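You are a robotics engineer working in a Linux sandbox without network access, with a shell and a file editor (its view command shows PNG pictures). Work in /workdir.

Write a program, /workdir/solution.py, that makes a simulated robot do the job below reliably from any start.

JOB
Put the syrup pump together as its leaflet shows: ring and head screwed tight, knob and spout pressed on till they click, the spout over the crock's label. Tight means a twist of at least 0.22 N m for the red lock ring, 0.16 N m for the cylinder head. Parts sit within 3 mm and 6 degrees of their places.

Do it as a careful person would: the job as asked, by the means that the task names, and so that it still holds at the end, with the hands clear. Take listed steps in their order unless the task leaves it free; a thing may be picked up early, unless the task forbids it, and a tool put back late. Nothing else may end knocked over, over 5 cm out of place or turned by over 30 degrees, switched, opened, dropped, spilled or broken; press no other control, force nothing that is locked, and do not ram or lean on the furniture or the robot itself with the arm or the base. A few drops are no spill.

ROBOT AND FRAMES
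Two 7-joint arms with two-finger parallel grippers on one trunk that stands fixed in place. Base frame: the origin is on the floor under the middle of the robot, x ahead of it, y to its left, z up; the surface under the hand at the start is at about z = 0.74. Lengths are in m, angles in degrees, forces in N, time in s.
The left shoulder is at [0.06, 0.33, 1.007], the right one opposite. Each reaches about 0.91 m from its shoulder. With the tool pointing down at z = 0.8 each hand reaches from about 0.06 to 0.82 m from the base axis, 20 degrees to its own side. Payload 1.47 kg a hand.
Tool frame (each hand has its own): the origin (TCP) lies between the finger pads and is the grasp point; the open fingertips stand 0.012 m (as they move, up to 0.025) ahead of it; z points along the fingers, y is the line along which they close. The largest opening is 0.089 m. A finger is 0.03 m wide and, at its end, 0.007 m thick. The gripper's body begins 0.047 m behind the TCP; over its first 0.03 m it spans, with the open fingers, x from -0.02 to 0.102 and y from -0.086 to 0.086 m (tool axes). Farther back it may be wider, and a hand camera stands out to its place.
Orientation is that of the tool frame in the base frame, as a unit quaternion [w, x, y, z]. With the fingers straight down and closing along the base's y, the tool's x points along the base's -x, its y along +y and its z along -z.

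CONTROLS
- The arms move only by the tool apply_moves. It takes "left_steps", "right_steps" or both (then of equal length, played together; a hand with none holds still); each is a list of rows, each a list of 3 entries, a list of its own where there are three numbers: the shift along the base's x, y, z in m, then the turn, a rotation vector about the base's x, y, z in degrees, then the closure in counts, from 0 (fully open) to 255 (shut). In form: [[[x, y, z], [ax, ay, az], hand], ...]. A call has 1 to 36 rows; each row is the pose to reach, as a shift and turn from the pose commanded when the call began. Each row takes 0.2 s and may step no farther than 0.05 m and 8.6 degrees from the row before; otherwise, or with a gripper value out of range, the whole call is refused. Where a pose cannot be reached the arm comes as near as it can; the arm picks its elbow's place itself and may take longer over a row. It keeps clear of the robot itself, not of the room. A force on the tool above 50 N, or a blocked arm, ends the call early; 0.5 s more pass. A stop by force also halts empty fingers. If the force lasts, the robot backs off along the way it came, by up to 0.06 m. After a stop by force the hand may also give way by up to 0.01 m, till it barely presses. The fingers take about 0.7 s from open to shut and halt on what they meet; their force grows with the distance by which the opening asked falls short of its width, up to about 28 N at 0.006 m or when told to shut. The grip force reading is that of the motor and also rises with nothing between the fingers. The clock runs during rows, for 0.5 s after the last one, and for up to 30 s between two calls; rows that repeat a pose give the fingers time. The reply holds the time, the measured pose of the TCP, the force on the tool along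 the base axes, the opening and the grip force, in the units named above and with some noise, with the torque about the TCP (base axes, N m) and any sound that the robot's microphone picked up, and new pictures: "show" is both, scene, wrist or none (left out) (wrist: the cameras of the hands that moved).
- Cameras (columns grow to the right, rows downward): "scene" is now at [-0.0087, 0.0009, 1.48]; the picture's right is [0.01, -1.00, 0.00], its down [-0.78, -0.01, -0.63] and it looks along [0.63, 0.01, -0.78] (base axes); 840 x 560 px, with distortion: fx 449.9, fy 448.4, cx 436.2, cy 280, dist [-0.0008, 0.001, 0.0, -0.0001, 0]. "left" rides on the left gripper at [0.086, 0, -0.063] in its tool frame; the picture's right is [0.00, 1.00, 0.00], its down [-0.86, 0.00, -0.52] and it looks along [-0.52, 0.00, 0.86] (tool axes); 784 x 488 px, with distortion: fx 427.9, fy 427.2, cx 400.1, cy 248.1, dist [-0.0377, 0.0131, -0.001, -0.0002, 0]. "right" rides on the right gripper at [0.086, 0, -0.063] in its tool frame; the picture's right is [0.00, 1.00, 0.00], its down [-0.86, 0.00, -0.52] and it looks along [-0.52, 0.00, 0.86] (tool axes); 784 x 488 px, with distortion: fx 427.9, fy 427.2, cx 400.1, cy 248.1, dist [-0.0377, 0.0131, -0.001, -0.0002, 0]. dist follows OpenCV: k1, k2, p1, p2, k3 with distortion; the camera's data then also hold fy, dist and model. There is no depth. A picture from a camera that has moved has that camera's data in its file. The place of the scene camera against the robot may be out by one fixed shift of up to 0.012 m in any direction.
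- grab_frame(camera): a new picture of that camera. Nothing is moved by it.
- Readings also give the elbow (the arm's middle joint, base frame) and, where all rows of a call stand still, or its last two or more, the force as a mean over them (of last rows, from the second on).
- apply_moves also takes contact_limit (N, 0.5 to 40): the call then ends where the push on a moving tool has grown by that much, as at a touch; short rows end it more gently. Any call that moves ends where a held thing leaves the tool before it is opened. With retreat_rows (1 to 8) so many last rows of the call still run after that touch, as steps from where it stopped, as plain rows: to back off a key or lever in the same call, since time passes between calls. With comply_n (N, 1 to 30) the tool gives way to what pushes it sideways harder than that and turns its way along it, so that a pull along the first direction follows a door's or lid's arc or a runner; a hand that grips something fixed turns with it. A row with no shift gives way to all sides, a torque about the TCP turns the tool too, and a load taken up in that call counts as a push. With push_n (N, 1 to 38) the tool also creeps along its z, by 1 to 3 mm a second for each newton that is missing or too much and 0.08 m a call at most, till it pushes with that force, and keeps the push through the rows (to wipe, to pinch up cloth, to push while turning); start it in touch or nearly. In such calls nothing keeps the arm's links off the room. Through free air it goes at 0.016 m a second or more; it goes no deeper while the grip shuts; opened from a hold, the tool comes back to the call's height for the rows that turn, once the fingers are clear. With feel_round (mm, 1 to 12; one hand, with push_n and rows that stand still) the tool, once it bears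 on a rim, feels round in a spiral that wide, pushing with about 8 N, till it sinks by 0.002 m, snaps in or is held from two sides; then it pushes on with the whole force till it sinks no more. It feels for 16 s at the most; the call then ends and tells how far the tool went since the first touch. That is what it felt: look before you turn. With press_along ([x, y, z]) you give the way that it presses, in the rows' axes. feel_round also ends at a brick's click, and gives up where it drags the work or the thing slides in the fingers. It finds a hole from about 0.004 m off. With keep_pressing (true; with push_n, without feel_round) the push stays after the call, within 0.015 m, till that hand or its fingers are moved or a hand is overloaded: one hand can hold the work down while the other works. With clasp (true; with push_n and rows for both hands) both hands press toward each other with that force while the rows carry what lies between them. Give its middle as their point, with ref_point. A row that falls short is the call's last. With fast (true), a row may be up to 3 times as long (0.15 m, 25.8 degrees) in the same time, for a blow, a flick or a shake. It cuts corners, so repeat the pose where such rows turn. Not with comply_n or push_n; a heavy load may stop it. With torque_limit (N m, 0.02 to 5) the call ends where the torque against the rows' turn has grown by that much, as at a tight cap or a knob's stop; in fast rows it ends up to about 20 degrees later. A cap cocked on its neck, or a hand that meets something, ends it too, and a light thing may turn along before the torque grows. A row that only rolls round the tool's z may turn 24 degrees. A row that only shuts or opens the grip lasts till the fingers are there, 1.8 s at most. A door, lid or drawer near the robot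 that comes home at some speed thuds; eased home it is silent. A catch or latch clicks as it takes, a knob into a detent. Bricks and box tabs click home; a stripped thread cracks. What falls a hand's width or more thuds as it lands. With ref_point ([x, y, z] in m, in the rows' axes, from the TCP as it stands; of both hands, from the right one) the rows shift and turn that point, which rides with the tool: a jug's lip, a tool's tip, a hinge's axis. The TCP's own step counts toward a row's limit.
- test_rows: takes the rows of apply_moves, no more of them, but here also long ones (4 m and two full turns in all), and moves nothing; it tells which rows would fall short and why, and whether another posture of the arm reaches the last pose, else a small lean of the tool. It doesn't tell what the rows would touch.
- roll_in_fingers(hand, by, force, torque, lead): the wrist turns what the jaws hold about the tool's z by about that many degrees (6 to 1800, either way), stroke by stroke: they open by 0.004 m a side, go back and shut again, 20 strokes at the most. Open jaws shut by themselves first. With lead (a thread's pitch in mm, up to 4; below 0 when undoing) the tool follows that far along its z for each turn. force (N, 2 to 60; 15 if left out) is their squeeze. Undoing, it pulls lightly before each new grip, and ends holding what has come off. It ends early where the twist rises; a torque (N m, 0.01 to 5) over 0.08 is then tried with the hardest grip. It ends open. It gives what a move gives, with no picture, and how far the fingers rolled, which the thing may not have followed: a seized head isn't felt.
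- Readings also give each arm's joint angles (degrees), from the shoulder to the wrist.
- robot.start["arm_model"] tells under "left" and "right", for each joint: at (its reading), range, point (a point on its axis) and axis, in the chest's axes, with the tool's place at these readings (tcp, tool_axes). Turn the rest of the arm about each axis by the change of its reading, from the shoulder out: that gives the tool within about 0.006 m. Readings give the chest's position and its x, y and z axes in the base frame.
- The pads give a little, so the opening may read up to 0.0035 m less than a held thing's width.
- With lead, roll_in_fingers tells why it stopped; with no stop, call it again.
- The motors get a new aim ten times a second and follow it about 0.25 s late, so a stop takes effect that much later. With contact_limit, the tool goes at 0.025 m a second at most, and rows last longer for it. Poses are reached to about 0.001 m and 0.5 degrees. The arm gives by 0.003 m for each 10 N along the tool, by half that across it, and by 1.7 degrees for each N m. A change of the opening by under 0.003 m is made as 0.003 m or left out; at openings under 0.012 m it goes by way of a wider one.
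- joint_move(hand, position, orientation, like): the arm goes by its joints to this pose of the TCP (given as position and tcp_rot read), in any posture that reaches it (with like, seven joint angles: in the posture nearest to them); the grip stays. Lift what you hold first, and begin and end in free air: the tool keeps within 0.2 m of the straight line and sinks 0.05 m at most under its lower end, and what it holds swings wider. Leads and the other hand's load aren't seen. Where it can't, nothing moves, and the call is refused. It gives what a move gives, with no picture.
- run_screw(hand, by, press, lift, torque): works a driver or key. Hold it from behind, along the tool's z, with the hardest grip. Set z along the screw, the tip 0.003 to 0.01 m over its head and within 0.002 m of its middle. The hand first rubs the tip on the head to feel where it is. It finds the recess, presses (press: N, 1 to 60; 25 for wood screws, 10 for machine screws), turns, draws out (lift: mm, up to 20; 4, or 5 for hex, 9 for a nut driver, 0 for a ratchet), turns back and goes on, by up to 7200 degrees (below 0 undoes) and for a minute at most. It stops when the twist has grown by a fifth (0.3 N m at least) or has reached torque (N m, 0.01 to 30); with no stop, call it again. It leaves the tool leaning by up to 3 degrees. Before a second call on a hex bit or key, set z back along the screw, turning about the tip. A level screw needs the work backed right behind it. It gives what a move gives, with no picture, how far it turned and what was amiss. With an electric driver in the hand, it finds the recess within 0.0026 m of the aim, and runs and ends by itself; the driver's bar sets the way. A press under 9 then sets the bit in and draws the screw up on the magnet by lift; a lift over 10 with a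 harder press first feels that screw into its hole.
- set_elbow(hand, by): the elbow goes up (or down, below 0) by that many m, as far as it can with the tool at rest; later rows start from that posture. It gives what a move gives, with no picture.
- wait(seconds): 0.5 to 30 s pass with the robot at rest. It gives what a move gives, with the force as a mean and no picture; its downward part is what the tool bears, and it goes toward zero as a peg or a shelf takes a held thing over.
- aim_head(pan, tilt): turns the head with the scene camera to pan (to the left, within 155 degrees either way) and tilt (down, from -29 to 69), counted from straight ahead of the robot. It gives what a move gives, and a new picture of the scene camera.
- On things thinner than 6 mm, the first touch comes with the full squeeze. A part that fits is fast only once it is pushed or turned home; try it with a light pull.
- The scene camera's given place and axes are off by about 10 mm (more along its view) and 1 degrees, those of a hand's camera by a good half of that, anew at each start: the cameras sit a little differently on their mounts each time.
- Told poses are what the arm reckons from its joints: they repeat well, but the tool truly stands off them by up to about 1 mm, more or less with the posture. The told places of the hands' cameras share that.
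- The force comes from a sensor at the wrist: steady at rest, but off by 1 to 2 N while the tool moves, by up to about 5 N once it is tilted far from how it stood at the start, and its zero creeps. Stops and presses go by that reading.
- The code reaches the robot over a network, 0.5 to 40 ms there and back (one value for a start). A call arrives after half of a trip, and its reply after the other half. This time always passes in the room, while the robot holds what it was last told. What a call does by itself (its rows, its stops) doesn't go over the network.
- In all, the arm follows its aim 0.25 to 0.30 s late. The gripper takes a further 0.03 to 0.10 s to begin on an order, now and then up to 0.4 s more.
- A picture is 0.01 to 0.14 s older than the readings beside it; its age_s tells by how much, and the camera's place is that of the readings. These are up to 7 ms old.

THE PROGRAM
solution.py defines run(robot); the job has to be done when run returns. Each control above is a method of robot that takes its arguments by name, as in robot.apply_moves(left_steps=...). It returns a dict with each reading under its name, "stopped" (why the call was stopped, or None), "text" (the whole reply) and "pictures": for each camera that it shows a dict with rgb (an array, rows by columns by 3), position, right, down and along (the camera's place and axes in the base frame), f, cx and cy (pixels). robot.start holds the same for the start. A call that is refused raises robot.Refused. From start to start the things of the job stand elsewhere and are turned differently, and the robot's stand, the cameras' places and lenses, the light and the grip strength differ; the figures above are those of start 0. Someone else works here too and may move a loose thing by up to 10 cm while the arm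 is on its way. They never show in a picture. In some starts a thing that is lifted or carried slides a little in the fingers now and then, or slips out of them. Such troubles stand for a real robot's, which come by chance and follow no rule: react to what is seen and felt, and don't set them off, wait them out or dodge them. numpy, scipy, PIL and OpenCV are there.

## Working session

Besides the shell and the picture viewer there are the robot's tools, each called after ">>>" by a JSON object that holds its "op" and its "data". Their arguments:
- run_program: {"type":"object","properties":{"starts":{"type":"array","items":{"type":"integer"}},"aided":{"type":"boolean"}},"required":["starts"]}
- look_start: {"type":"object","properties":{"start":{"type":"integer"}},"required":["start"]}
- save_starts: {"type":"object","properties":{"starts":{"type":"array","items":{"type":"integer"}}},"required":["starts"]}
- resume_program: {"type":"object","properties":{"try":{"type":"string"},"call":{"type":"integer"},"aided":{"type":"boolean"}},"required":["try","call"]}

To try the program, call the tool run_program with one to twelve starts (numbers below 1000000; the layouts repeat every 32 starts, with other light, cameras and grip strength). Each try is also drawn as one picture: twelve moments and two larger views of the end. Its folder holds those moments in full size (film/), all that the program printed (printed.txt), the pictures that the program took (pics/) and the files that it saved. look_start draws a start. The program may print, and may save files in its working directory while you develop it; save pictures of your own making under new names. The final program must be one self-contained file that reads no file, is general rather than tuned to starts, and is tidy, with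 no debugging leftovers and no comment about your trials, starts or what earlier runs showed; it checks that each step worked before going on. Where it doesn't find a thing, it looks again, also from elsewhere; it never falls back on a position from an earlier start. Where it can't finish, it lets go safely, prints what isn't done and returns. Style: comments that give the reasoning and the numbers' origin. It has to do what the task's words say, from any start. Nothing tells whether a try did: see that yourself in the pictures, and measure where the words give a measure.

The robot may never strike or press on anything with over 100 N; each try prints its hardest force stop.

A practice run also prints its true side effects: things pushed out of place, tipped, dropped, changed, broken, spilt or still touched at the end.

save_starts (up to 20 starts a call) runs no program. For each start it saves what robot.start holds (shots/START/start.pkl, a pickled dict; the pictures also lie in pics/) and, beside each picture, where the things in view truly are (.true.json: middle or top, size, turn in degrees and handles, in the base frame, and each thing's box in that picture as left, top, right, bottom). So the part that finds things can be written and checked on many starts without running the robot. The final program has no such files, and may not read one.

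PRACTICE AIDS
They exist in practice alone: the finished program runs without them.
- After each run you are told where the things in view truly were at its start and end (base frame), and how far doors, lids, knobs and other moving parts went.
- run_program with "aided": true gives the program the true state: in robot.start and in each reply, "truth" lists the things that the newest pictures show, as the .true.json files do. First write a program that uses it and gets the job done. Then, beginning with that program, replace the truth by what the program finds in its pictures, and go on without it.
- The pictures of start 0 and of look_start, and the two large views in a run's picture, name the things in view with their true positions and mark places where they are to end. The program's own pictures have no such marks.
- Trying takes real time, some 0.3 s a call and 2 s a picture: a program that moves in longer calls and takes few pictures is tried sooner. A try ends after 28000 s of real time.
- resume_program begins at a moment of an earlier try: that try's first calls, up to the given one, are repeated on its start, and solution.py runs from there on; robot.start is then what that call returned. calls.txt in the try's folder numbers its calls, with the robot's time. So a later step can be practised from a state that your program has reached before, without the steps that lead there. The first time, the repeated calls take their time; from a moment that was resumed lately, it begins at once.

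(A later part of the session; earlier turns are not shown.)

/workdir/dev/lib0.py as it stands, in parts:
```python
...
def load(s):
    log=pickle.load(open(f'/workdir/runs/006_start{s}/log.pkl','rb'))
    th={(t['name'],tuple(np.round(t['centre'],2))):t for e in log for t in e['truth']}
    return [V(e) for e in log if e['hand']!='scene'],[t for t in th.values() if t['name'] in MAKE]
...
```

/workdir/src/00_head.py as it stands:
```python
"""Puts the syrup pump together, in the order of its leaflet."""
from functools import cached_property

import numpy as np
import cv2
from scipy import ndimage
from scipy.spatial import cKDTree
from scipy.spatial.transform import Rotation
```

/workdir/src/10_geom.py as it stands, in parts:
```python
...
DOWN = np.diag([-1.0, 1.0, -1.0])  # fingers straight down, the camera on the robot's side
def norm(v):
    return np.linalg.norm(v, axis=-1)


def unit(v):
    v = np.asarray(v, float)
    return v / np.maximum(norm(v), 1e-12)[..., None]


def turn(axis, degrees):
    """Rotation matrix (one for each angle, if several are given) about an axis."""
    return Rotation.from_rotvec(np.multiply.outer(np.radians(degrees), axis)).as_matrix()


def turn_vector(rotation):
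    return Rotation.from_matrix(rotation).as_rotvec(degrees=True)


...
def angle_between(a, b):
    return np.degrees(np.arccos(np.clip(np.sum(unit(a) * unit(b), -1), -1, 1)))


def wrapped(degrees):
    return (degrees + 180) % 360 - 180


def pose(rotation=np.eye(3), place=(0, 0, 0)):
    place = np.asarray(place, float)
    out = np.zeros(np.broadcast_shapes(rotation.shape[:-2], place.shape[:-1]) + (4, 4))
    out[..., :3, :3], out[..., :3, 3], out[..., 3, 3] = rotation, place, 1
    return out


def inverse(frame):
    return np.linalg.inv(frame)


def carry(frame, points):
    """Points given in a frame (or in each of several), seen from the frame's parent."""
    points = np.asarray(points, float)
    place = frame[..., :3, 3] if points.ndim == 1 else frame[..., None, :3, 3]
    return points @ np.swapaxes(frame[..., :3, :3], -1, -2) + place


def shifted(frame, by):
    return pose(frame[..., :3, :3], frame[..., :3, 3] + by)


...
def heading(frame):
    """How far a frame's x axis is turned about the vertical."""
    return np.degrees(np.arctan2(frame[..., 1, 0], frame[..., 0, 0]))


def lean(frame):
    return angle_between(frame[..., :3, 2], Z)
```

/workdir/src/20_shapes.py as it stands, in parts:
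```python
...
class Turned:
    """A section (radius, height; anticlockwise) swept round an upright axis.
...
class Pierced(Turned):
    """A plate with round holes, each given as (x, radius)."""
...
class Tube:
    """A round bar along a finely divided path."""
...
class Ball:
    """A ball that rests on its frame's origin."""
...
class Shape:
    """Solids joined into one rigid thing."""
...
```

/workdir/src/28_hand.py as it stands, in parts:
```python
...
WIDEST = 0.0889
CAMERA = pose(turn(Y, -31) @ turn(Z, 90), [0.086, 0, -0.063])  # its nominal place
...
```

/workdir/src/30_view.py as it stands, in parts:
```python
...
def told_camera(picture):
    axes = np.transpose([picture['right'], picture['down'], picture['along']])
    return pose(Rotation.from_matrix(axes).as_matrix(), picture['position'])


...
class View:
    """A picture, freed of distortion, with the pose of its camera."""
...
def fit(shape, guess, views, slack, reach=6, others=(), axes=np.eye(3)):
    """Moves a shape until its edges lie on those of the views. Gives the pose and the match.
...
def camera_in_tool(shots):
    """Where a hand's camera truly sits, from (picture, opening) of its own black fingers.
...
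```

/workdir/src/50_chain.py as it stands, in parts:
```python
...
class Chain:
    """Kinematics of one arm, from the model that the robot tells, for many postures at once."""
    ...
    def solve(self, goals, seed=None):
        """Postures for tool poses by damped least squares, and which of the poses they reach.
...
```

View /workdir/start0/pics/000_scene.png

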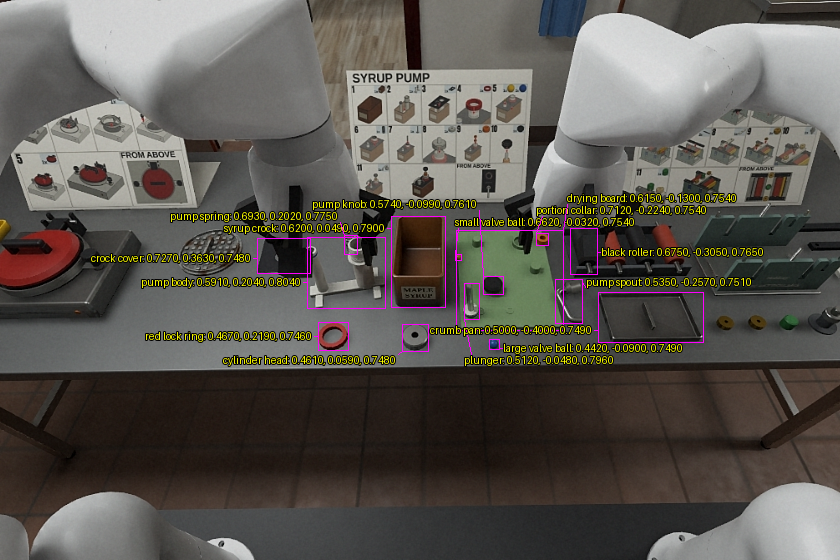

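```bash
cd /workdir; head -c 9000 dev/tab.txt; python -c "
import pickle
T=pickle.load(open('dev/truth.pkl','rb'))
for t in T[9]: print(t)
"; ls runs; ls pics | head -30
```

```text
== syrup crock
0 [0.62, 0.049, 0.79] [0.1, 0.17, 0.1] -91.0 0 [0.74, 0.84] 
1 [0.54, -0.002, 0.79] [0.1, 0.17, 0.1] -81.0 0 [0.74, 0.84] 
2 [0.518, -0.029, 0.79] [0.1, 0.17, 0.1] -92.0 0 [0.74, 0.84] 
3 [0.59, 0.149, 0.79] [0.1, 0.17, 0.1] -95.0 0 [0.74, 0.84] 
4 [0.613, 0.067, 0.79] [0.1, 0.17, 0.1] -89.0 0 [0.74, 0.84] 
5 [0.57, 0.01, 0.79] [0.1, 0.17, 0.1] -90.0 0 [0.74, 0.84] 
6 [0.59, 0.16, 0.79] [0.1, 0.17, 0.1] -98.0 0 [0.74, 0.84] 
7 [0.563, 0.098, 0.79] [0.1, 0.17, 0.1] -88.0 0 [0.74, 0.84] 
8 [0.659, 0.147, 0.79] [0.1, 0.17, 0.1] -88.0 0 [0.74, 0.84] 
9 [0.57, 0.073, 0.79] [0.1, 0.17, 0.1] -84.0 0 [0.74, 0.84] 
10 [0.632, 0.062, 0.79] [0.1, 0.17, 0.1] -89.0 0 [0.74, 0.84] 
11 [0.557, 0.07, 0.79] [0.1, 0.17, 0.1] -88.0 0 [0.74, 0.84] 
12 [0.424, 0.056, 0.79] [0.1, 0.17, 0.1] -90.0 0 [0.74, 0.84] 
13 [0.727, 0.153, 0.79] [0.1, 0.17, 0.1] -87.0 0 [0.74, 0.84] 
14 [0.526, 0.05, 0.79] [0.1, 0.17, 0.1] -95.0 0 [0.74, 0.84] 
15 [0.663, 0.099, 0.79] [0.1, 0.17, 0.1] -97.0 0 [0.74, 0.84] 
16 [0.517, -0.048, 0.79] [0.1, 0.17, 0.1] -78.0 0 [0.74, 0.84] 
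17 [0.497, 0.113, 0.79] [0.1, 0.17, 0.1] -88.0 0 [0.74, 0.84] 
18 [0.567, 0.072, 0.79] [0.1, 0.17, 0.1] -94.0 0 [0.74, 0.84] 
19 [0.586, 0.121, 0.79] [0.1, 0.17, 0.1] -88.0 0 [0.74, 0.84] 
20 [0.635, -0.039, 0.79] [0.1, 0.17, 0.1] 89.0 0 [0.74, 0.84] 
21 [0.56, 0.094, 0.79] [0.1, 0.17, 0.1] -93.0 0 [0.74, 0.84] 
22 [0.631, 0.092, 0.79] [0.1, 0.17, 0.1] -91.0 0 [0.74, 0.84] 
23 [0.492, 0.12, 0.79] [0.1, 0.17, 0.1] 102.0 0 [0.74, 0.84] 
24 [0.57, 0.16, 0.79] [0.1, 0.17, 0.1] -90.0 0 [0.74, 0.84] 
25 [0.622, 0.059, 0.79] [0.1, 0.17, 0.1] -100.0 0 [0.74, 0.84] 
26 [0.61, 0.05, 0.79] [0.1, 0.17, 0.1] -98.0 0 [0.74, 0.84] 
27 [0.694, -0.036, 0.79] [0.1, 0.17, 0.1] -98.0 0 [0.74, 0.84] 
28 [0.68, 0.002, 0.79] [0.1, 0.17, 0.1] 98.0 0 [0.74, 0.84] 
29 [0.668, 0.002, 0.79] [0.1, 0.17, 0.1] -86.0 0 [0.74, 0.84] 
30 [0.57, 0.11, 0.79] [0.1, 0.17, 0.1] -90.0 0 [0.74, 0.84] 
31 [0.444, 0.15, 0.79] [0.1, 0.17, 0.1] 82.0 0 [0.74, 0.84] 
== pump body
0 [0.591, 0.204, 0.804] [0.086, 0.156, 0.129] -170.0 0 [0.74, 0.869] 
1 [0.473, 0.159, 0.804] [0.086, 0.156, 0.129] -97.0 0 [0.74, 0.869] 
2 [0.622, 0.099, 0.804] [0.086, 0.156, 0.129] -91.0 0 [0.74, 0.869] 
3 [0.651, 0.276, 0.804] [0.086, 0.156, 0.129] 98.0 0 [0.74, 0.869] 
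4 [0.72, 0.187, 0.804] [0.086, 0.156, 0.129] -97.0 0 [0.74, 0.869] 
5 [0.606, 0.139, 0.804] [0.086, 0.156, 0.129] 71.0 0 [0.74, 0.869] 
6 [0.585, 0.306, 0.804] [0.086, 0.156, 0.129] -92.0 0 [0.74, 0.869] 
7 [0.605, 0.234, 0.804] [0.086, 0.156, 0.129] -105.0 0 [0.74, 0.869] 
8 [0.696, 0.303, 0.804] [0.086, 0.156, 0.129] -90.0 0 [0.74, 0.869] 
9 [0.602, 0.207, 0.804] [0.086, 0.156, 0.129] -89.0 0 [0.74, 0.869] 
10 [0.674, 0.227, 0.804] [0.086, 0.156, 0.129] -95.0 0 [0.74, 0.869] 
11 [0.646, 0.189, 0.804] [0.086, 0.156, 0.129] -88.0 0 [0.74, 0.869] 
12 [0.43, 0.202, 0.804] [0.086, 0.156, 0.129] -88.0 0 [0.74, 0.869] 
13 [0.704, 0.278, 0.804] [0.086, 0.156, 0.129] -93.0 0 [0.74, 0.869] 
14 [0.504, 0.183, 0.804] [0.086, 0.156, 0.129] -98.0 0 [0.74, 0.869] 
15 [0.69, 0.236, 0.804] [0.086, 0.156, 0.129] 76.0 0 [0.74, 0.869] 
16 [0.543, 0.091, 0.804] [0.086, 0.156, 0.129] -83.0 0 [0.74, 0.869] 
17 [0.605, 0.244, 0.804] [0.086, 0.156, 0.129] -96.0 0 [0.74, 0.869] 
18 [0.648, 0.205, 0.804] [0.086, 0.156, 0.129] -91.0 0 [0.74, 0.869] 
19 [0.645, 0.255, 0.804] [0.086, 0.156, 0.129] -88.0 0 [0.74, 0.869] 
20 [0.69, 0.087, 0.804] [0.086, 0.156, 0.129] -103.0 0 [0.74, 0.869] 
21 [0.608, 0.252, 0.804] [0.086, 0.156, 0.129] -84.0 0 [0.74, 0.869] 
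22 [0.725, 0.228, 0.804] [0.086, 0.156, 0.129] 84.0 0 [0.74, 0.869] 
23 [0.492, 0.255, 0.804] [0.086, 0.156, 0.129] -86.0 0 [0.74, 0.869] 
24 [0.579, 0.291, 0.804] [0.086, 0.156, 0.129] -93.0 0 [0.74, 0.869] 
25 [0.644, 0.2, 0.804] [0.086, 0.156, 0.129] -91.0 0 [0.74, 0.869] 
26 [0.685, 0.192, 0.804] [0.086, 0.156, 0.129] 77.0 0 [0.74, 0.869] 
27 [0.63, 0.095, 0.804] [0.086, 0.156, 0.129] -93.0 0 [0.74, 0.869] 
28 [0.632, 0.143, 0.804] [0.086, 0.156, 0.129] -90.0 0 [0.74, 0.869] 
29 [0.563, 0.132, 0.804] [0.086, 0.156, 0.129] -95.0 0 [0.74, 0.869] 
30 [0.581, 0.226, 0.804] [0.086, 0.156, 0.129] -91.0 0 [0.74, 0.869] 
31 [0.526, 0.291, 0.804] [0.086, 0.156, 0.129] -77.0 0 [0.74, 0.869] 
== crock cover
0 [0.727, 0.363, 0.748] [0.104, 0.174, 0.016] 93.0 0 [0.74, 0.756] 
1 [0.645, 0.323, 0.748] [0.104, 0.174, 0.016] 85.0 0 [0.74, 0.756] 
2 [0.569, 0.25, 0.748] [0.104, 0.174, 0.016] -75.0 0 [0.74, 0.756] 
3 [0.639, 0.426, 0.748] [0.104, 0.174, 0.016] -95.0 0 [0.74, 0.756] 
4 [0.595, 0.346, 0.748] [0.104, 0.174, 0.016] -104.0 0 [0.74, 0.756] 
5 [0.639, 0.292, 0.748] [0.104, 0.174, 0.016] -98.0 0 [0.74, 0.756] 
6 [0.598, 0.461, 0.748] [0.104, 0.174, 0.016] -95.0 0 [0.74, 0.756] 
7 [0.634, 0.385, 0.748] [0.104, 0.174, 0.016] 81.0 0 [0.74, 0.756] 
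8 [0.684, 0.459, 0.748] [0.104, 0.174, 0.016] -103.0 0 [0.74, 0.756] 
9 [0.66, 0.352, 0.748] [0.104, 0.174, 0.016] -92.0 0 [0.74, 0.756] 
10 [0.639, 0.377, 0.748] [0.104, 0.174, 0.016] -99.0 0 [0.74, 0.756] 
11 [0.557, 0.344, 0.748] [0.104, 0.174, 0.016] -72.0 0 [0.74, 0.756] 
12 [0.46, 0.328, 0.748] [0.104, 0.174, 0.016] -95.0 0 [0.74, 0.756] 
13 [0.719, 0.444, 0.748] [0.104, 0.174, 0.016] -117.0 0 [0.74, 0.756] 
14 [0.612, 0.335, 0.748] [0.104, 0.174, 0.016] -88.0 0 [0.74, 0.756] 
15 [0.643, 0.402, 0.748] [0.104, 0.174, 0.016] -109.0 0 [0.74, 0.756] 
16 [0.531, 0.253, 0.748] [0.104, 0.174, 0.016] -91.0 0 [0.74, 0.756] 
17 [0.612, 0.413, 0.748] [0.104, 0.174, 0.016] -77.0 0 [0.74, 0.756] 
18 [0.664, 0.347, 0.748] [0.104, 0.174, 0.016] -85.0 0 [0.74, 0.756] 
19 [0.509, 0.396, 0.748] [0.104, 0.174, 0.016] -82.0 0 [0.74, 0.756] 
20 [0.639, 0.262, 0.748] [0.104, 0.174, 0.016] -101.0 0 [0.74, 0.756] 
21 [0.568, 0.419, 0.748] [0.104, 0.174, 0.016] 97.0 0 [0.74, 0.756] 
22 [0.678, 0.422, 0.748] [0.104, 0.174, 0.016] -100.0 0 [0.74, 0.756] 
23 [0.523, 0.4, 0.748] [0.104, 0.174, 0.016] -82.0 0 [0.74, 0.756] 
24 [0.655, 0.456, 0.748] [0.104, 0.174, 0.016] 72.0 0 [0.74, 0.756] 
25 [0.714, 0.352, 0.748] [0.104, 0.174, 0.016] -107.0 0 [0.74, 0.756] 
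26 [0.542, 0.327, 0.748] [0.104, 0.174, 0.016] -87.0 0 [0.74, 0.756] 
27 [0.693, 0.225, 0.748] [0.104, 0.174, 0.016] -93.0 0 [0.74, 0.756] 
28 [0.71, 0.268, 0.748] [0.104, 0.174, 0.016] -92.0 0 [0.74, 0.756] 
29 [0.636, 0.281, 0.748] [0.104, 0.174, 0.016] -104.0 0 [0.74, 0.756] 
30 [0.645, 0.387, 0.748] [0.104, 0.174, 0.016] -89.0 0 [0.74, 0.756] 
31 [0.558, 0.459, 0.748] [0.104, 0.174, 0.016] -98.0 0 [0.74, 0.756] 
== large valve ball
0 [0.442, -0.09, 0.749] [0.019, 0.019, 0.019] -80.0 0 [0.74, 0.759] 
1 [0.441, -0.214, 0.757] [0.019, 0.019, 0.019] -90.0 0 [0.748, 0.767] 
2 [0.666, 0.005, 0.749] [0.019, 0.019, 0.019] 122.0 0 [0.74, 0.759] 
3 [0.489, 0.0, 0.757] [0.019, 0.019, 0.019] -70.0 0 [0.748, 0.767] 
4 [0.796, 0.056, 0.749] [0.019, 0.019, 0.019] 49.0 0 [0.74, 0.759] 
5 [0.597, -0.067, 0.749] [0.019, 0.019, 0.019] 159.0 0 [0.74, 0.759] 
6 [0.387, -0.031, 0.749] [0.019, 0.019, 0.019] -130.0 0 [0.74, 0.759] 
7 [0.435, 0.152, 0.749] [0.019, 0.019, 0.019] 119.0 0 [0.74, 0.759] 
8 [0.512, 0.213, 0.749] [0.019, 0.019, 0.019] 165.0 0 [0.74, 0.759] 
9 [0.682, -0.098, 0.757] [0.019, 0.019, 0.019] -150.0 0 [0.748, 0.767] 
10 [0.724, -0.021, 0.749] [0.019, 0.019, 0.019] -16.0 0 [0.74, 0.759] 
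11 [0.386, -0.14, 0.749] [0.019, 0.019, 0.019] -102.0 0 [0.74, 0.759] 
12 [0.273, 0.137, 0.749] [0.019, 0.019, 0.019] 62.0 0 [0.74, 0.759] 
13 [0.586, 0.274, 0.749] [0.019, 0.019, 0.019] 97.0 0 [0.74, 0.759] 
14 [0.404, 0.01, 0.749] [0.019, 0.019, 0.019] -26.0 0 [0.74, 0.759] 
15 [0.472, 0.2, 0.749] [0.019, 0.019, 0.019] 71.0 0 [0.74, 0.759] 
16 [0.345, -0.076, 0.749] [0.019, 0.019, 0.019] 14.0 0 [0.74, 0.759] 
17 [0.376, 0.14, 0.749] [0.019, 0.019, 0.019] 1.0 0 [0.74, 0.759] 
18 [0.454, 0.177, 0.749] [0.019, 0.019, 0.019] -38.0 0 [0.74, 0.759] 
19 [0.721, 0.03, 0.749] [0.019, 0.019, 0.019] -51.0 0 [0.74, 0.759] 
20 [0.521, -0.226, 0.757] [0.019, 0.019, 0.019] 108.0 0 [0.748, 0.767] 
21 [0.496, -0.004, 0.757] [0.019, 0.019, 0.019] 131.0 0 [0.748, 0.767] 
22 [0.739, -0.084, 0.757] [0.019, 0.019, 0.019] -103.0 0 [0.748, 0.767] 
23 [0.652, 0.001, 0.749] [0.019, 0.019, 0.019] -6.0 0 [0.74, 0.759] 
24 [0.416, 0.138, 0.749] [0.019, 0.019, 0.019] 139.0 0 [0.74, 0.759] 
25 [0.728, -0.247, 0.749] [0.019, 0.019, 0.019] 21.0 0 [0.74, 0.759] 
26 [0.492, -0.009, 0.749] [0.019, 0.019, 0.019] -16.0 0 [0.74, 0.759] 
27 [0.561, -0.097, 0.749] [0.019, 0.019, 0.019] 162.0 0 [0.74, 0.759] 
28 [0.531, -0.041, 0.749] [0.019, 0.019, 0.019] 92.0 0 [0.74, 0.759] 
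29 [0.513, 0.013, 0.749] [0.019, 0.019, 0.019] -97.0 0 [0.74, 0.759] 
30 [0.385, 0.177, 0.749] [0.019, 0.019, 0.019] 38.0 0 [0.74, 0.759] 
31 [0.346, -0.081, 0.749] [0.019, 0.019, 0.019] 176.0 0 [0.74, 0.759] 
== small valve ball
0 [0.662, -0.032, 0.754] [0.013, 0.013, 0.013] -93.0 0 [0.748, 0.761] 
1 [0.527, -0.252, 0.754] [0.013, 0.013, 0.013] 162.0 0 [0.748, 0.761] 
2 [0.335, -0.163, 0.746] [0.013, 0.013, 0.013] 23.0 0 [0.74, 0.753] 
3 [0.474, 0.09, 0.746] [0.013, 0.{'name': 'syrup crock', 'centre': [0.57, 0.073, 0.79], 'size': [0.1, 0.17, 0.1], 'yaw': -84.0, 'tilt': 0, 'foot_top_z': [0.74, 0.84], 'box': [610, 177, 803, 388]}
{'name': 'pump body', 'centre': [0.602, 0.207, 0.804], 'size': [0.086, 0.156, 0.129], 'yaw': -89.0, 'tilt': 0, 'foot_top_z': [0.74, 0.869], 'box': [770, 216, 803, 382]}
{'name': 'crock cover', 'centre': [0.66, 0.352, 0.748], 'size': [0.104, 0.174, 0.016], 'yaw': -92.0, 'tilt': 0, 'foot_top_z': [0.74, 0.756]}
{'name': 'large valve ball', 'centre': [0.682, -0.098, 0.757], 'size': [0.019, 0.019, 0.019], 'yaw': -150.0, 'tilt': 0, 'foot_top_z': [0.748, 0.767], 'box': [486, 341, 503, 353]}
{'name': 'small valve ball', 'centre': [0.718, -0.122, 0.754], 'size': [0.013, 0.013, 0.013], 'yaw': -36.0, 'tilt': 0, 'foot_top_z': [0.748, 0.761], 'box': [465, 361, 476, 372]}
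{'name': 'pump spring', 'centre': [0.71, 0.099, 0.775], 'size': [0.028, 0.028, 0.07], 'yaw': -177.0, 'tilt': 0, 'foot_top_z': [0.74, 0.81], 'box': [658, 385, 693, 406]}
{'name': 'plunger', 'centre': [0.61, -0.119, 0.795], 'size': [0.029, 0.029, 0.095], 'yaw': -107.0, 'tilt': 0, 'foot_top_z': [0.748, 0.843], 'box': [467, 281, 504, 359]}
{'name': 'portion collar', 'centre': [0.432, -0.213, 0.746], 'size': [0.026, 0.026, 0.012], 'yaw': -39.0, 'tilt': 0, 'foot_top_z': [0.74, 0.752], 'box': [375, 107, 406, 140]}
{'name': 'portion collar', 'centre': [0.442, -0.006, 0.746], 'size': [0.026, 0.026, 0.012], 'yaw': -160.0, 'tilt': 0, 'foot_top_z': [0.74, 0.752], 'box': [608, 119, 645, 152]}
{'name': 'red lock ring', 'centre': [0.423, 0.191, 0.746], 'size': [0.056, 0.056, 0.012], 'yaw': 9.0, 'tilt': 0, 'foot_top_z': [0.74, 0.752]}
{'name': 'cylinder head', 'centre': [0.411, 0.108, 0.748], 'size': [0.05, 0.05, 0.017], 'yaw': 5.0, 'tilt': 0, 'foot_top_z': [0.74, 0.757], 'box': [732, 68, 803, 133]}
{'name': 'pump knob', 'centre': [0.505, -0.16, 0.761], 'size': [0.04, 0.04, 0.027], 'yaw': 38.0, 'tilt': 0, 'foot_top_z': [0.748, 0.775], 'box': [427, 187, 473, 232]}
{'name': 'pump spout', 'centre': [0.592, -0.191, 0.775], 'size': [0.03, 0.094, 0.056], 'yaw': -92.0, 'tilt': 3, 'foot_top_z': [0.745, 0.806], 'box': [398, 252, 427, 332]}
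{'name': 'crumb pan', 'centre': [0.45, -0.4, 0.749], 'size': [0.17, 0.11, 0.018], 'yaw': -90.0, 'tilt': 0, 'foot_top_z': [0.74, 0.758], 'box': [57, 80, 284, 207]}
{'name': 'black roller', 'centre': [0.625, -0.305, 0.765], 'size': [0.036, 0.036, 0.15], 'yaw': -90.0, 'tilt': 90, 'foot_top_z': [0.747, 0.783], 'box': [281, 250, 328, 365]}
{'name': 'drying board', 'centre': [0.617, -0.127, 0.754], 'size': [0.2, 0.27, 0.028], 'yaw': -92.0, 'tilt': 0, 'foot_top_z': [0.74, 0.768], 'box': [380, 175, 595, 382]}
002_start1
004_start0
005_start0
005_start4
006_start12
006_start13
006_start14
006_start18
006_start20
006_start27
006_start29
006_start30
```

```bash
cd /workdir; cat > src/25_parts.py <<'EOF'
# ---------------------------------------------------------------------------------------------
# The pump's parts, in mm, as measured in close pictures. Each frame lies in the middle of the
# part's foot, with z up and x toward the label when the pump stands assembled.
# ---------------------------------------------------------------------------------------------

def slab(bottom, top, half, at=(0, 0), corner=2):
    return Turned([(0, bottom), (corner, bottom), (corner, top), (0, top)], at,
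                  np.subtract(half, corner))


def post(radius, height, at=(0, 0), bore=0, bottom=0):
    return Turned([(bore, bottom), (radius, bottom), (radius, height), (bore, height)], at)


def bent(corners, radius):
    """An evenly divided path along straight runs, rounded at their corners."""
    corners = np.array(corners, float)
    path = [corners[0]]
    for before, corner, after in zip(corners, corners[1:], corners[2:]):
        into, out = unit(corner - before), unit(after - corner)
        bend, axis = angle_between(into, out), unit(np.cross(into, out))
        start = corner - into * radius * np.tan(np.radians(bend / 2))
        centre = start + radius * np.cross(axis, into)
        path += list(centre + turn(axis, np.linspace(0, bend, 12)) @ (start - centre))
    path = np.array(path + [corners[-1]])
    run = np.r_[0, np.cumsum(norm(np.diff(path, axis=0)))]
    return np.stack([np.interp(np.linspace(0, run[-1], 80), run, c) for c in path.T], 1)


def coil(radius, bottom, top, turns):
    share = np.linspace(0, 1, 300)
    return turn(Z, 360 * turns * share) @ X * radius + np.outer(bottom + (top - bottom) * share, Z)


CROCK = Shape(Turned([(0, 0), (9, 0), (11, 1), (12, 3), (12, 97.5), (11.7, 98.7), (10.7, 99.7),
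                      (9.5, 100), (8.3, 99.7), (7.3, 98.7), (7, 97.5), (7, 7), (6.2, 5.5),
                      (5.4, 4.6), (4, 4), (0, 4)], half=(73, 38)))
CYLINDER_X, RISER_X, TUBE_TOP = -40, 50, 128.6
BODY = Shape(Turned([(15.2, 10), (19, 10), (19, 92), (25, 92), (25, 94.5), (19, 94.5),
                     (19, 126.8), (18.1, TUBE_TOP), (15.2, TUBE_TOP)], (CYLINDER_X, 0)),
             Turned([(7.7, 10), (11, 10), (11, 127.4), (10.4, TUBE_TOP), (7.7, TUBE_TOP)],
                    (RISER_X, 0)),
             slab(2, 10, (78, 12.7)), *[slab(0, 5, (7.5, 43), (x, 0)) for x in (-60.3, 60.3)])
COVER = Shape(Pierced((87, 52), 2, [(CYLINDER_X, 20), (RISER_X, 12)]),
              slab(2, 16, (3, 22), (12, 0), corner=1))
RING = Shape(post(27.6, 12, bore=19.45))
COLLAR = Shape(post(13, 12, bore=6.6))
HEAD = Shape(Turned([(20, 0), (24.7, 0), (24.7, 15), (23, 17), (6.5, 17), (6.5, 14), (20, 14)]))
KNOB = Shape(Turned([(6, 0), (9.5, 0), (10.5, 5), (20, 12), (20, 21.5), (16, 27), (0, 27),
                     (0, 12), (6, 12)]))
PLUNGER = Shape(Turned([(0, 0), (13.7, 0), (14.7, 2), (14.7, 15), (5.9, 15), (5.9, 92.4),
                        (4.6, 95), (0, 95)]))
SPOUT = Shape(Turned([(11.5, 0), (15, 0), (15, 21), (8, 28), (0, 28), (0, 18), (11.5, 18)]),
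              Tube(bent([(0, 0, 28), (0, 0, 50.5), (68, 0, 50.5), (74, 0, 32)], 9), 5.5))
SPRING = Shape(post(13.75, 70, bore=11.5))
LARGE_BALL, SMALL_BALL = Shape(Ball(9.5)), Shape(Ball(6.35))


EOF
cat > dev/exp_base.py <<'EOF'
import pickle, os, traceback
SH={'syrup crock':CROCK,'pump body':BODY,'crock cover':COVER,'red lock ring':RING,'portion collar':COLLAR,'cylinder head':HEAD,'pump knob':KNOB,'plunger':PLUNGER,'pump spout':SPOUT,'pump spring':SPRING,'large valve ball':LARGE_BALL,'small valve ball':SMALL_BALL}
np.set_printoptions(suppress=True,linewidth=200,precision=4)
OUT=open('log.txt','w')
def log(*a): print(*a,file=OUT,flush=True)
class R:
    def __init__(s,robot,n=0): s.r=robot; s.n=n; s.last=robot.start; s.Refused=robot.Refused; s.truth=[]
    def __getattr__(s,k):
        def f(**kw):
            s.n+=1
            r=getattr(s.r,k)(**kw)
            if 'left_position' in r: s.last=r
            s.truth=r.get('truth',[])
            return r
        return f
TOLD={'left':pose(turn(Y,-0.14)@CAMERA[:3,:3],[.08552,.00007,-.06221]),'right':pose(turn(Y,-0.14)@CAMERA[:3,:3],[.08764,-.0002,-.06468])}
class Arm:
    def __init__(s,rb,h,start):
        s.rb,s.h=rb,h; s.c=0; s.sg=1 if h=='left' else -1
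        s.chain=Chain(start['arm_model'][h],pose(np.array(start['chest axes']).T,start['chest position'])); s.cam=CAMERA
        s.park=pose(turn(Z,-60*s.sg)@DOWN,[0.3,0.5*s.sg,1.08])
    def g(s,k): return np.array(s.rb.last[s.h+'_'+k])
    @property
    def tool(s): return pose(Rotation.from_quat(s.g('tcp_rot'),scalar_first=True).as_matrix(),s.g('position'))
    def say(s,tag,r=None):
        r=s.rb.last
        log(s.rb.n,tag,'t',r['time_s'],s.g('position'),'hd %.1f ln %.1f'%(heading(s.tool),180-lean(s.tool)),'F',s.g('contact_force'),'T',s.g('torque'),'w',s.g('width'),s.g('grip_force'),'|',r['stopped'],{k:v for k,v in r.items() if not k.startswith(('left_','right_','chest','head pan')) and k not in('time_s','stopped','text','pictures','truth','arm_model')})
    def jm(s,T):
        q,ok=s.chain.solve(T[None]); assert ok[0],(T,q)
        s.rb.joint_move(hand=s.h,position=T[:3,3].tolist(),orientation=Rotation.from_matrix(T[:3,:3]).as_quat(scalar_first=True).tolist(),like=q[0].tolist())
    def rows(s,rows,**kw): return s.rb.apply_moves(**{s.h+'_steps':[[list(map(float,a)),list(map(float,b)),int(s.c)] for a,b in rows]},**kw)
    def move(s,T,step=0.03,**kw):
        d=T[:3,3]-s.tool[:3,3]; w=turn_vector(T[:3,:3]@s.tool[:3,:3].T); n=min(36,int(max(norm(d)/step,norm(w)/8))+1)
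        return s.rows([(d*(i+1)/n,w*(i+1)/n) for i in range(n)],**kw)
    def by(s,d,step=0.03,**kw): return s.move(shifted(s.tool,d),step,**kw)
    def still(s,n=2,**kw): return s.rows([([0,0,0],[0,0,0])]*n,**kw)
    def grip(s,w):
        s.c=int(np.clip(round((WIDEST-w)/0.00035),0,255)) if w>0 else 255; return s.still(1)
    def look(s):
        s.rb.wait(seconds=0.5); p=s.rb.grab_frame(camera=s.h)['pictures'][s.h]; tool=told_camera(p)@inverse(TOLD[s.h])
        v=View(p,tool@s.cam,tool,float(s.g('width'))); v.pic=p; return v
def view(t,dist,yaw,pitch):
    Rm=turn(Z,yaw)@turn(Y,31-pitch)@DOWN
    return pose(Rm,np.array(t)-dist*Rm@CAMERA[:3,2]-Rm@CAMERA[:3,3])
def truepose(t):
    shape=SH[t['name']]; Rm=turn(Z,t['yaw']-90); T=pose(Rm,np.array(t['centre'])-Rm@shape.middle); T[2,3]=t['foot_top_z'][0]; return T
def tell(rb,*names):
    for t in rb.truth:
        if t['name'] in (names or SH): log('   true',t['name'],t['centre'],'yaw',t['yaw'],'tilt',t['tilt'],t['foot_top_z'],{k:v for k,v in t.items() if k not in('name','centre','yaw','tilt','foot_top_z','box','size')})
def true(rb,name,i=0): return truepose([t for t in rb.truth if t['name']==name][i])
def down(p,yaw=0): return pose(turn(Z,yaw)@DOWN,p)
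def locate(a,name,T,yaw=0,i=0,others=(),slack=(.01,.01,1,2,2,.3),focus=None,hs=(0.10,0.05)):
    sh=SH[name]; top=carry(T,np.r_[0,0,sh.height] if focus is None else focus); vs=[]
    a.jm(down([top[0]-0.04,top[1],max(1.03,top[2]+hs[0])],yaw))
    for hh in hs: a.move(down(top+hh*Z,yaw)); vs.append(a.look())
    c=[truepose(t) for t in a.rb.truth if t['name']==name]
    T0=min(c,key=lambda U:norm(U[:3,3]-T[:3,3])) if c else T
    if name=='pump spring': return T0
    F,m=fit(sh,T0,vs,slack,3,others); log('   fit',name,F[:3,3],'%.1f'%heading(F),'m %.2f'%m,'vs true',(F-T0)[:3,3]*1e3); return F
def pick(a,T,p,yaw,opening,lift):
    G=down(carry(T,p),yaw); a.grip(opening); a.move(shifted(G,0.03*Z)); a.move(G,contact_limit=5); a.move(G); a.say('at grasp'); a.grip(0); a.say('shut')
    held=inverse(a.tool)@T; a.look(); a.by(0.02*Z,0.005); a.still(3); a.say('lifted'); a.by([-0.03,0,lift]); return held
def inhand(a,name,held,slack=(1,3,1,2,.3,1)):
    v=a.look(); F,m=fit(SH[name],v.tool@held,[v],slack,2,axes=v.tool[:3,:3]); n=inverse(v.tool)@F
    log('   inhand',name,'m %.2f'%m,turn_vector(n[:3,:3]@held[:3,:3].T),(n-held)[:3,3]*1e3); return n
def save(name,rb,arms,start,**kw): pickle.dump(dict(n=rb.n,start={k:v for k,v in start.items() if k!='pictures'},cam={h:a.cam for h,a in arms.items()},c={h:a.c for h,a in arms.items()},**kw),open(name+'.pkl','wb')); log('SAVED',name,rb.n)
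def restore(robot,path):
    d=pickle.load(open(path,'rb')); rb=R(robot,d['n']); arms={h:Arm(rb,h,d['start']) for h in('left','right')}
    for h,a in arms.items(): a.cam=d['cam'][h]; a.c=d['c'][h]
    return rb,arms,d
EOF
cat > dev/exp1.py <<'EOF'
def run(robot):
    rb=R(robot); st=robot.start; arms={h:Arm(rb,h,st) for h in('left','right')}; L,Rr=arms['left'],arms['right']
    Rr.jm(Rr.park); L.jm(L.park); rb.grab_frame(camera='scene')
    W={}
    for t in rb.truth+st['truth']:
        if t['name'] in SH and not any(norm(truepose(t)[:3,3]-U[:3,3])<.005 for U in W.values()): W[t['name']+('2' if t['name'] in W else '')]=truepose(t)
    log(list(W))
    c=W['syrup crock'][:3,3]
    for a in(Rr,L):
        a.jm(down([c[0]-0.19,c[1]+a.sg*.07,0.97],-20*a.sg)); sh=[]
        for w in(WIDEST,0.054,0.019): a.grip(w); v=a.look(); sh.append((v.pic,v.opening))
        a.cam,q=camera_in_tool(sh); log('cal',a.h,q); a.grip(WIDEST)
        if a is Rr: a.jm(a.park)
    a=L
    C=W['syrup crock']=locate(a,'syrup crock',W['syrup crock'],0,hs=(.16,.1)); hc=wrapped(heading(C)-180)
    B=locate(a,'pump body',W['pump body'],0); hb=wrapped(heading(B)-180)
    held=pick(a,B,[-.04,0,.128],hb,0.06,0.16)
    inhand(a,'pump body',held)
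    G=shifted(C,0.004*Z); T=G@inverse(held)
    a.move(shifted(T,0.15*Z)); a.move(shifted(T,0.11*Z)); a.look(); tell(rb,'pump body','syrup crock')
    a.move(shifted(T,-0.004*Z),0.005,contact_limit=6); a.say('body down'); a.grip(0.06); a.by(0.08*Z); a.grip(WIDEST)
    B=W['pump body']=locate(a,'pump body',G,hc,others=[(CROCK,C)],slack=(.1,.1,1,2,2,2)); tell(rb,'pump body','syrup crock')
    a.by(0.1*Z); save('s1',rb,arms,st,W=W)
    V=locate(a,'crock cover',W['crock cover'],-90,hs=(.2,.14)); hv=wrapped(heading(V)-180)
    held=pick(a,V,[.012,0,.028],hv-90,0.03,0.2)
    inhand(a,'crock cover',held)
    G=shifted(B,0.095*Z); T=G@inverse(held)
    a.move(shifted(T,0.08*Z)); a.move(shifted(T,0.045*Z)); a.look(); tell(rb,'crock cover','pump body')
    a.move(shifted(T,-0.004*Z),0.003,contact_limit=6); a.say('cover down'); log(T[:3,3]); a.look(); tell(rb,'crock cover','pump body')
    a.grip(0.03); a.by(0.1*Z); a.grip(WIDEST); save('s2',rb,arms,st,W=W)
    B=W['pump body']=locate(a,'pump body',B,0,others=[(CROCK,C),(COVER,G)],slack=(.1,.1,1,2,2,2),focus=[-.04,0,.1286]); tell(rb,'pump body','syrup crock','crock cover')
    a.by(0.1*Z)
    P=locate(a,'red lock ring',W['red lock ring'],0,hs=(.14,.07))
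    held=pick(a,P,[0,0,.024],0,0.075,0.2); inhand(a,'red lock ring',held)
    top=carry(B,[-.04,0,.1286]); T=down(top+0.024*Z)
    a.move(shifted(T,0.05*Z)); a.move(shifted(T,0.01*Z)); a.move(shifted(T,0.008*Z)); a.look(); tell(rb,'red lock ring')
    a.still(); save('s3',rb,arms,st,W=W)
    a.move(shifted(T,-0.04*Z),0.002,contact_limit=4); a.say('ring down'); log(T[:3,3]); a.look(); tell(rb,'red lock ring','pump body','syrup crock')
    a.still(); save('s4',rb,arms,st,W=W)
    for i in range(4):
        r=rb.roll_in_fingers(hand='left',by=720,force=25,torque=0.3,lead=3); a.say('roll'); log(r['text'][:600]); a.look(); tell(rb,'red lock ring','pump body','syrup crock','crock cover')
EOF
cat > dev/mk.sh <<'EOF'
#!/bin/bash
# usage: mk.sh exp.py -> solution.py
cd /workdir; cat src/00_head.py src/10_geom.py src/20_shapes.py src/25_parts.py src/28_hand.py src/30_view.py src/50_chain.py dev/exp_base.py "$@" > solution.py; python -c "
import os; os.chdir('/tmp'); exec(open('/workdir/solution.py').read())"
EOF
chmod +x dev/mk.sh; time dev/mk.sh dev/exp1.py
```

```text
real	0m0.607s
user	0m0.716s
sys	0m0.052s
```

>>> {"op": "run_program", "data": {"starts": [9], "aided": true}}

```text
start 9: the program ran to its end; ended at 207 s after 146 calls; force stops 0; side effects: none; picture: runs/007_start9/film.png
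truly, at the start (base frame, m): syrup crock middle [0.57, 0.073, 0.79], turned -84.0 degrees; pump body middle [0.602, 0.207, 0.804], turned -89.0 degrees; crock cover middle [0.66, 0.352, 0.748], turned -92.0 degrees; large valve ball middle [0.682, -0.098, 0.757], turned -150.0 degrees; small valve ball middle [0.718, -0.122, 0.754], turned -36.0 degrees; pump spring middle [0.71, 0.099, 0.775], turned -177.0 degrees; plunger middle [0.61, -0.119, 0.795], turned -107.0 degrees; portion collar middle [0.432, -0.213, 0.746], turned -39.0 degrees; portion collar middle [0.442, -0.006, 0.746], turned -160.0 degrees; red lock ring middle [0.423, 0.191, 0.746], turned 9.0 degrees; cylinder head middle [0.411, 0.108, 0.748], turned 5.0 degrees; pump knob middle [0.505, -0.16, 0.761], turned 38.0 degrees; pump spout middle [0.592, -0.191, 0.775], turned -92.0 degrees; crumb pan middle [0.45, -0.4, 0.749], turned -90.0 degrees; black roller middle [0.625, -0.305, 0.765], turned -90.0 degrees; drying board middle [0.617, -0.127, 0.754], turned -92.0 degrees
truly, at the end (base frame, m): syrup crock middle [0.621, 0.038, 0.79], turned -81.0 degrees; pump body middle [0.625, 0.025, 0.848], turned -90.0 degrees; crock cover middle [0.645, 0.351, 0.748], turned -92.0 degrees; large valve ball middle [0.682, -0.098, 0.757], turned -150.0 degrees; small valve ball middle [0.719, -0.122, 0.754], turned -36.0 degrees; pump spring middle [0.711, 0.099, 0.775], turned -178.0 degrees; plunger middle [0.61, -0.119, 0.795], turned -107.0 degrees; portion collar middle [0.432, -0.213, 0.746], turned -39.0 degrees; portion collar middle [0.442, -0.006, 0.746], turned -160.0 degrees; red lock ring middle [0.668, 0.018, 0.774], turned 3.0 degrees; cylinder head middle [0.411, 0.108, 0.748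], turned 5.0 degrees; pump knob middle [0.505, -0.16, 0.761], turned 38.0 degrees; pump spout middle [0.592, -0.191, 0.775], turned -92.0 degrees; drying board middle [0.617, -0.127, 0.754], turned -92.0 degrees; syrup pump leaflet middle [0.889, -0.035, 0.873], turned -85.0 degrees; brass thumb nut middle [0.43, -0.542, 0.748], turned -90.0 degrees
```

```bash
cd /workdir; cut -c1-420 runs/007_start9/log.txt | head -70
```

```text
['syrup crock', 'pump body', 'crock cover', 'large valve ball', 'small valve ball', 'pump spring', 'plunger', 'portion collar', 'portion collar2', 'red lock ring', 'cylinder head', 'pump knob', 'pump spout']
cal right 0.8384615384615385
cal left 0.7906976744186046
   fit syrup crock [0.5691 0.0726 0.7394] -173.7 m 0.64 vs true [-0.8904 -0.397  -0.6064]
   fit pump body [0.6018 0.2054 0.7396] -178.8 m 0.57 vs true [-0.2093 -1.5831 -0.3666]
44 at grasp t 61.6 [0.6418 0.2061 0.8678] hd -179.1 ln 0.3 F [ 0.  -0.2  0.5] T [0.02 0.   0.  ] w 0.0595 0.1 | None {"left joints allow a turn about the tool's z of": [10.0, -360.0]}
45 shut t 63.3 [0.6416 0.2064 0.868 ] hd -179.1 ln 0.4 F [-0.6  0.2  0.9] T [ 0.18 -0.08  0.03] w 0.0381 27.8 | None {"left joints allow a turn about the tool's z of": [10.0, -360.0]}
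49 lifted t 67.0 [0.6419 0.2066 0.8869] hd -179.1 ln 0.6 F [-0.3 -0.1 -2. ] T [ 0.01 -0.15  0.  ] w 0.0381 27.5 | None {"left joints allow a turn about the tool's z of": [10.0, -360.0]}
   inhand pump body m 0.45 [-0.0968 -1.3134  0.2531] [-2.4309  0.6373  0.7928]
   true syrup crock [0.57, 0.073, 0.79] yaw -84.0 tilt 0 [0.74, 0.84] {}
   true pump body [0.57, 0.074, 0.917] yaw -83.0 tilt 2 [0.851, 0.984] {}
57 body down t 75.4 [0.6077 0.0775 0.9631] hd -173.7 ln 0.2 F [-0.2 -0.1 -2. ] T [ 0.01 -0.11  0.  ] w 0.0381 28.3 | stopped in row 6 (left hand): the force on the tool changed by as much as was asked; the commanded pose now lies on the row's line, as far along as the tool got {"left joints allow a turn about the tool's z of": [30.0, -340.0], 'stopped in row 6 (left hand)': "the force on the tool changed by as much a
   fit pump body [0.5635 0.0735 0.7494] -173.8 m 0.08 vs true [-0.4747  0.5333  0.3762]
   true syrup crock [0.57, 0.073, 0.79] yaw -84.0 tilt 0 [0.74, 0.84] {}
   true pump body [0.564, 0.073, 0.849] yaw -84.0 tilt 42 [0.749, 0.949] {}
SAVED s1 68
   fit crock cover [0.6595 0.3507 0.7399] 177.4 m 0.77 vs true [-0.5405 -1.3451 -0.057 ]
79 at grasp t 102.6 [0.6474 0.3512 0.768 ] hd 87.4 ln 0.1 F [-0.2 -0.3  0.4] T [ 0.04 -0.04  0.01] w 0.0303 0.0 | None {"left joints allow a turn about the tool's z of": [290.0, -120.0]}
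80 shut t 103.5 [0.6474 0.3512 0.7681] hd 87.4 ln 0.1 F [-0.1 -0.4  0.4] T [ 0.07 -0.08 -0.02] w 0.0082 28.5 | None {"left joints allow a turn about the tool's z of": [290.0, -120.0]}
84 lifted t 107.3 [0.6479 0.3509 0.7882] hd 87.4 ln 0.1 F [-0.2  0.  -0.5] T [ 0.   -0.03  0.  ] w 0.0082 27.9 | None {"left joints allow a turn about the tool's z of": [290.0, -120.0]}
   inhand crock cover m 0.02 [ 0.1376  0.9171 -0.6428] [-0.3971 -0.0651 -0.4834]
   true pump body [0.566, 0.051, 0.854] yaw -74.0 tilt 46 [0.748, 0.961] {}
   true crock cover [0.645, 0.351, 0.748] yaw -92.0 tilt 0 [0.74, 0.756] {}
92 cover down t 115.5 [0.5504 0.0718 0.9169] hd 96.5 ln 0.2 F [-0.6  0.7  0.3] T [-0.01 -0.02  0.  ] w 0.0 22.9 | stopped in row 3 (left hand): the force on the tool changed by as much as was asked; the commanded pose now lies on the row's line, as far along as the tool got {"left joints allow a turn about the tool's z of": [330.0, -50.0], 'stopped in row 3 (left hand)': "the force on the tool changed by as much as w
[0.5515 0.0722 0.8725]
   true pump body [0.568, 0.051, 0.854] yaw -75.0 tilt 46 [0.748, 0.96] {}
   true crock cover [0.645, 0.351, 0.748] yaw -92.0 tilt 0 [0.74, 0.756] {}
SAVED s2 97
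   fit pump body [0.5783 0.0494 0.7454] -165.9 m 0.09 vs true [-0.6953 -0.5982  1.3576]
   true syrup crock [0.577, 0.064, 0.79] yaw -82.0 tilt 0 [0.74, 0.84] {}
   true pump body [0.579, 0.05, 0.85] yaw -76.0 tilt 48 [0.744, 0.956] {}
   true crock cover [0.645, 0.351, 0.748] yaw -92.0 tilt 0 [0.74, 0.756] {}
   fit red lock ring [0.4224 0.1901 0.7395] -81.0 m 0.63 vs true [-0.568  -0.9316 -0.522 ]
116 at grasp t 145.3 [0.4223 0.1906 0.7628] hd 179.8 ln 0.4 F [-0.2 -0.2  0.4] T [ 0.03 -0.05  0.  ] w 0.0748 0.1 | None {"left joints allow a turn about the tool's z of": [20.0, -360.0]}
117 shut t 146.8 [0.4231 0.19   0.7638] hd 179.9 ln 0.3 F [-0.6  0.2  3. ] T [-0.04 -0.08  0.  ] w 0.0551 27.5 | None {"left joints allow a turn about the tool's z of": [20.0, -360.0]}
121 lifted t 150.5 [0.4225 0.1905 0.7834] hd 179.9 ln 0.2 F [-0.2  0.1 -0.2] T [-0.02 -0.05  0.  ] w 0.0551 27.4 | None {"left joints allow a turn about the tool's z of": [10.0, -340.0]}
   inhand red lock ring m 0.55 [-0.3107 -0.3387 -0.003 ] [-1.5185 -0.0319  0.4625]
   true red lock ring [0.62, 0.06, 0.89] yaw 16.0 tilt 45 [0.863, 0.918] {}
SAVED s3 130
131 ring down t 160.6 [0.6173 0.0586 0.905 ] hd -179.7 ln 0.5 F [0.7 0.1 0.7] T [ 0.   -0.08 -0.01] w 0.0547 27.8 | stopped in row 3 (left hand): the force on the tool changed by as much as was asked; the commanded pose now lies on the row's line, as far along as the tool got {"left joints allow a turn about the tool's z of": [30.0, -350.0], 'stopped in row 3 (left hand)': "the force on the tool changed by as much as
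[0.6172 0.0592 0.8979]
   true syrup crock [0.569, 0.062, 0.79] yaw -82.0 tilt 0 [0.74, 0.84] {}
   true pump body [0.568, 0.052, 0.849] yaw -73.0 tilt 47 [0.745, 0.954] {}
   true red lock ring [0.62, 0.06, 0.889] yaw 16.0 tilt 45 [0.861, 0.916] {}
SAVED s4 134
135 roll t 197.1 [0.6145 0.0589 0.9074] hd -0.0 ln 1.1 F [0.  0.  0.3] T [ 0.01 -0.01 -0.01] w 0.0 20.7 | the grip shut on nothing {'fingers rolled': 0.0, 'strokes': 0}
time_s: 197.1
left_position: [0.6145, 0.0589, 0.9074]
left_tcp_rot: [0.009, 1.0, 0.0, -0.004]
left_contact_force: [0.0, 0.0, 0.3]
left_mean force: [-0.01, 0.02, 0.3]
left_torque: [0.01, -0.01, -0.01]
left_width: 0.0
left_grip_force: 20.7
left_joint angles: [38.2, 32.6, -16.7, 83.4, 11.0, 65.5, 19.5]
left_elbow: [0.2271, 0.2179, 1.2269]
right_position: [0.3002, -0.4998, 1.0803]
right_tcp_rot: [0.002, -0.501, 0.866, -0.001]
right_contact_force: [0.2, -0.1, 0.3]
right_mean force: [0.3, -0.09, 0.42]
right_torque: [0.02, 0.02, -0.01]
right_width: 0.0884
right_grip_force: 0.0
right_joint angles: [-3
   true syrup crock [0.621, 0.038, 0.79] yaw -81.0 tilt 0 [0.74, 0.84] {}
   true pump body [0.625, 0.025, 0.848] yaw -90.0 tilt 50 [0.74, 0.956] {}
   true crock cover [0.645, 0.351, 0.748] yaw -92.0 tilt 0 [0.74, 0.756] {}
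   true red lock ring [0.668, 0.018, 0.774] yaw 3.0 tilt 97 [0.741, 0.807] {}
138 roll t 200.1 [0.6145 0.0589 0.9074] hd -0.0 ln 1.1 F [ 0.  -0.1  0.3] T [ 0.02 -0.01 -0.01] w 0.0 20.6 | the jaws are shut, and hold nothing {'fingers rolled': 0.0, 'strokes': 0}
time_s: 200.1
```

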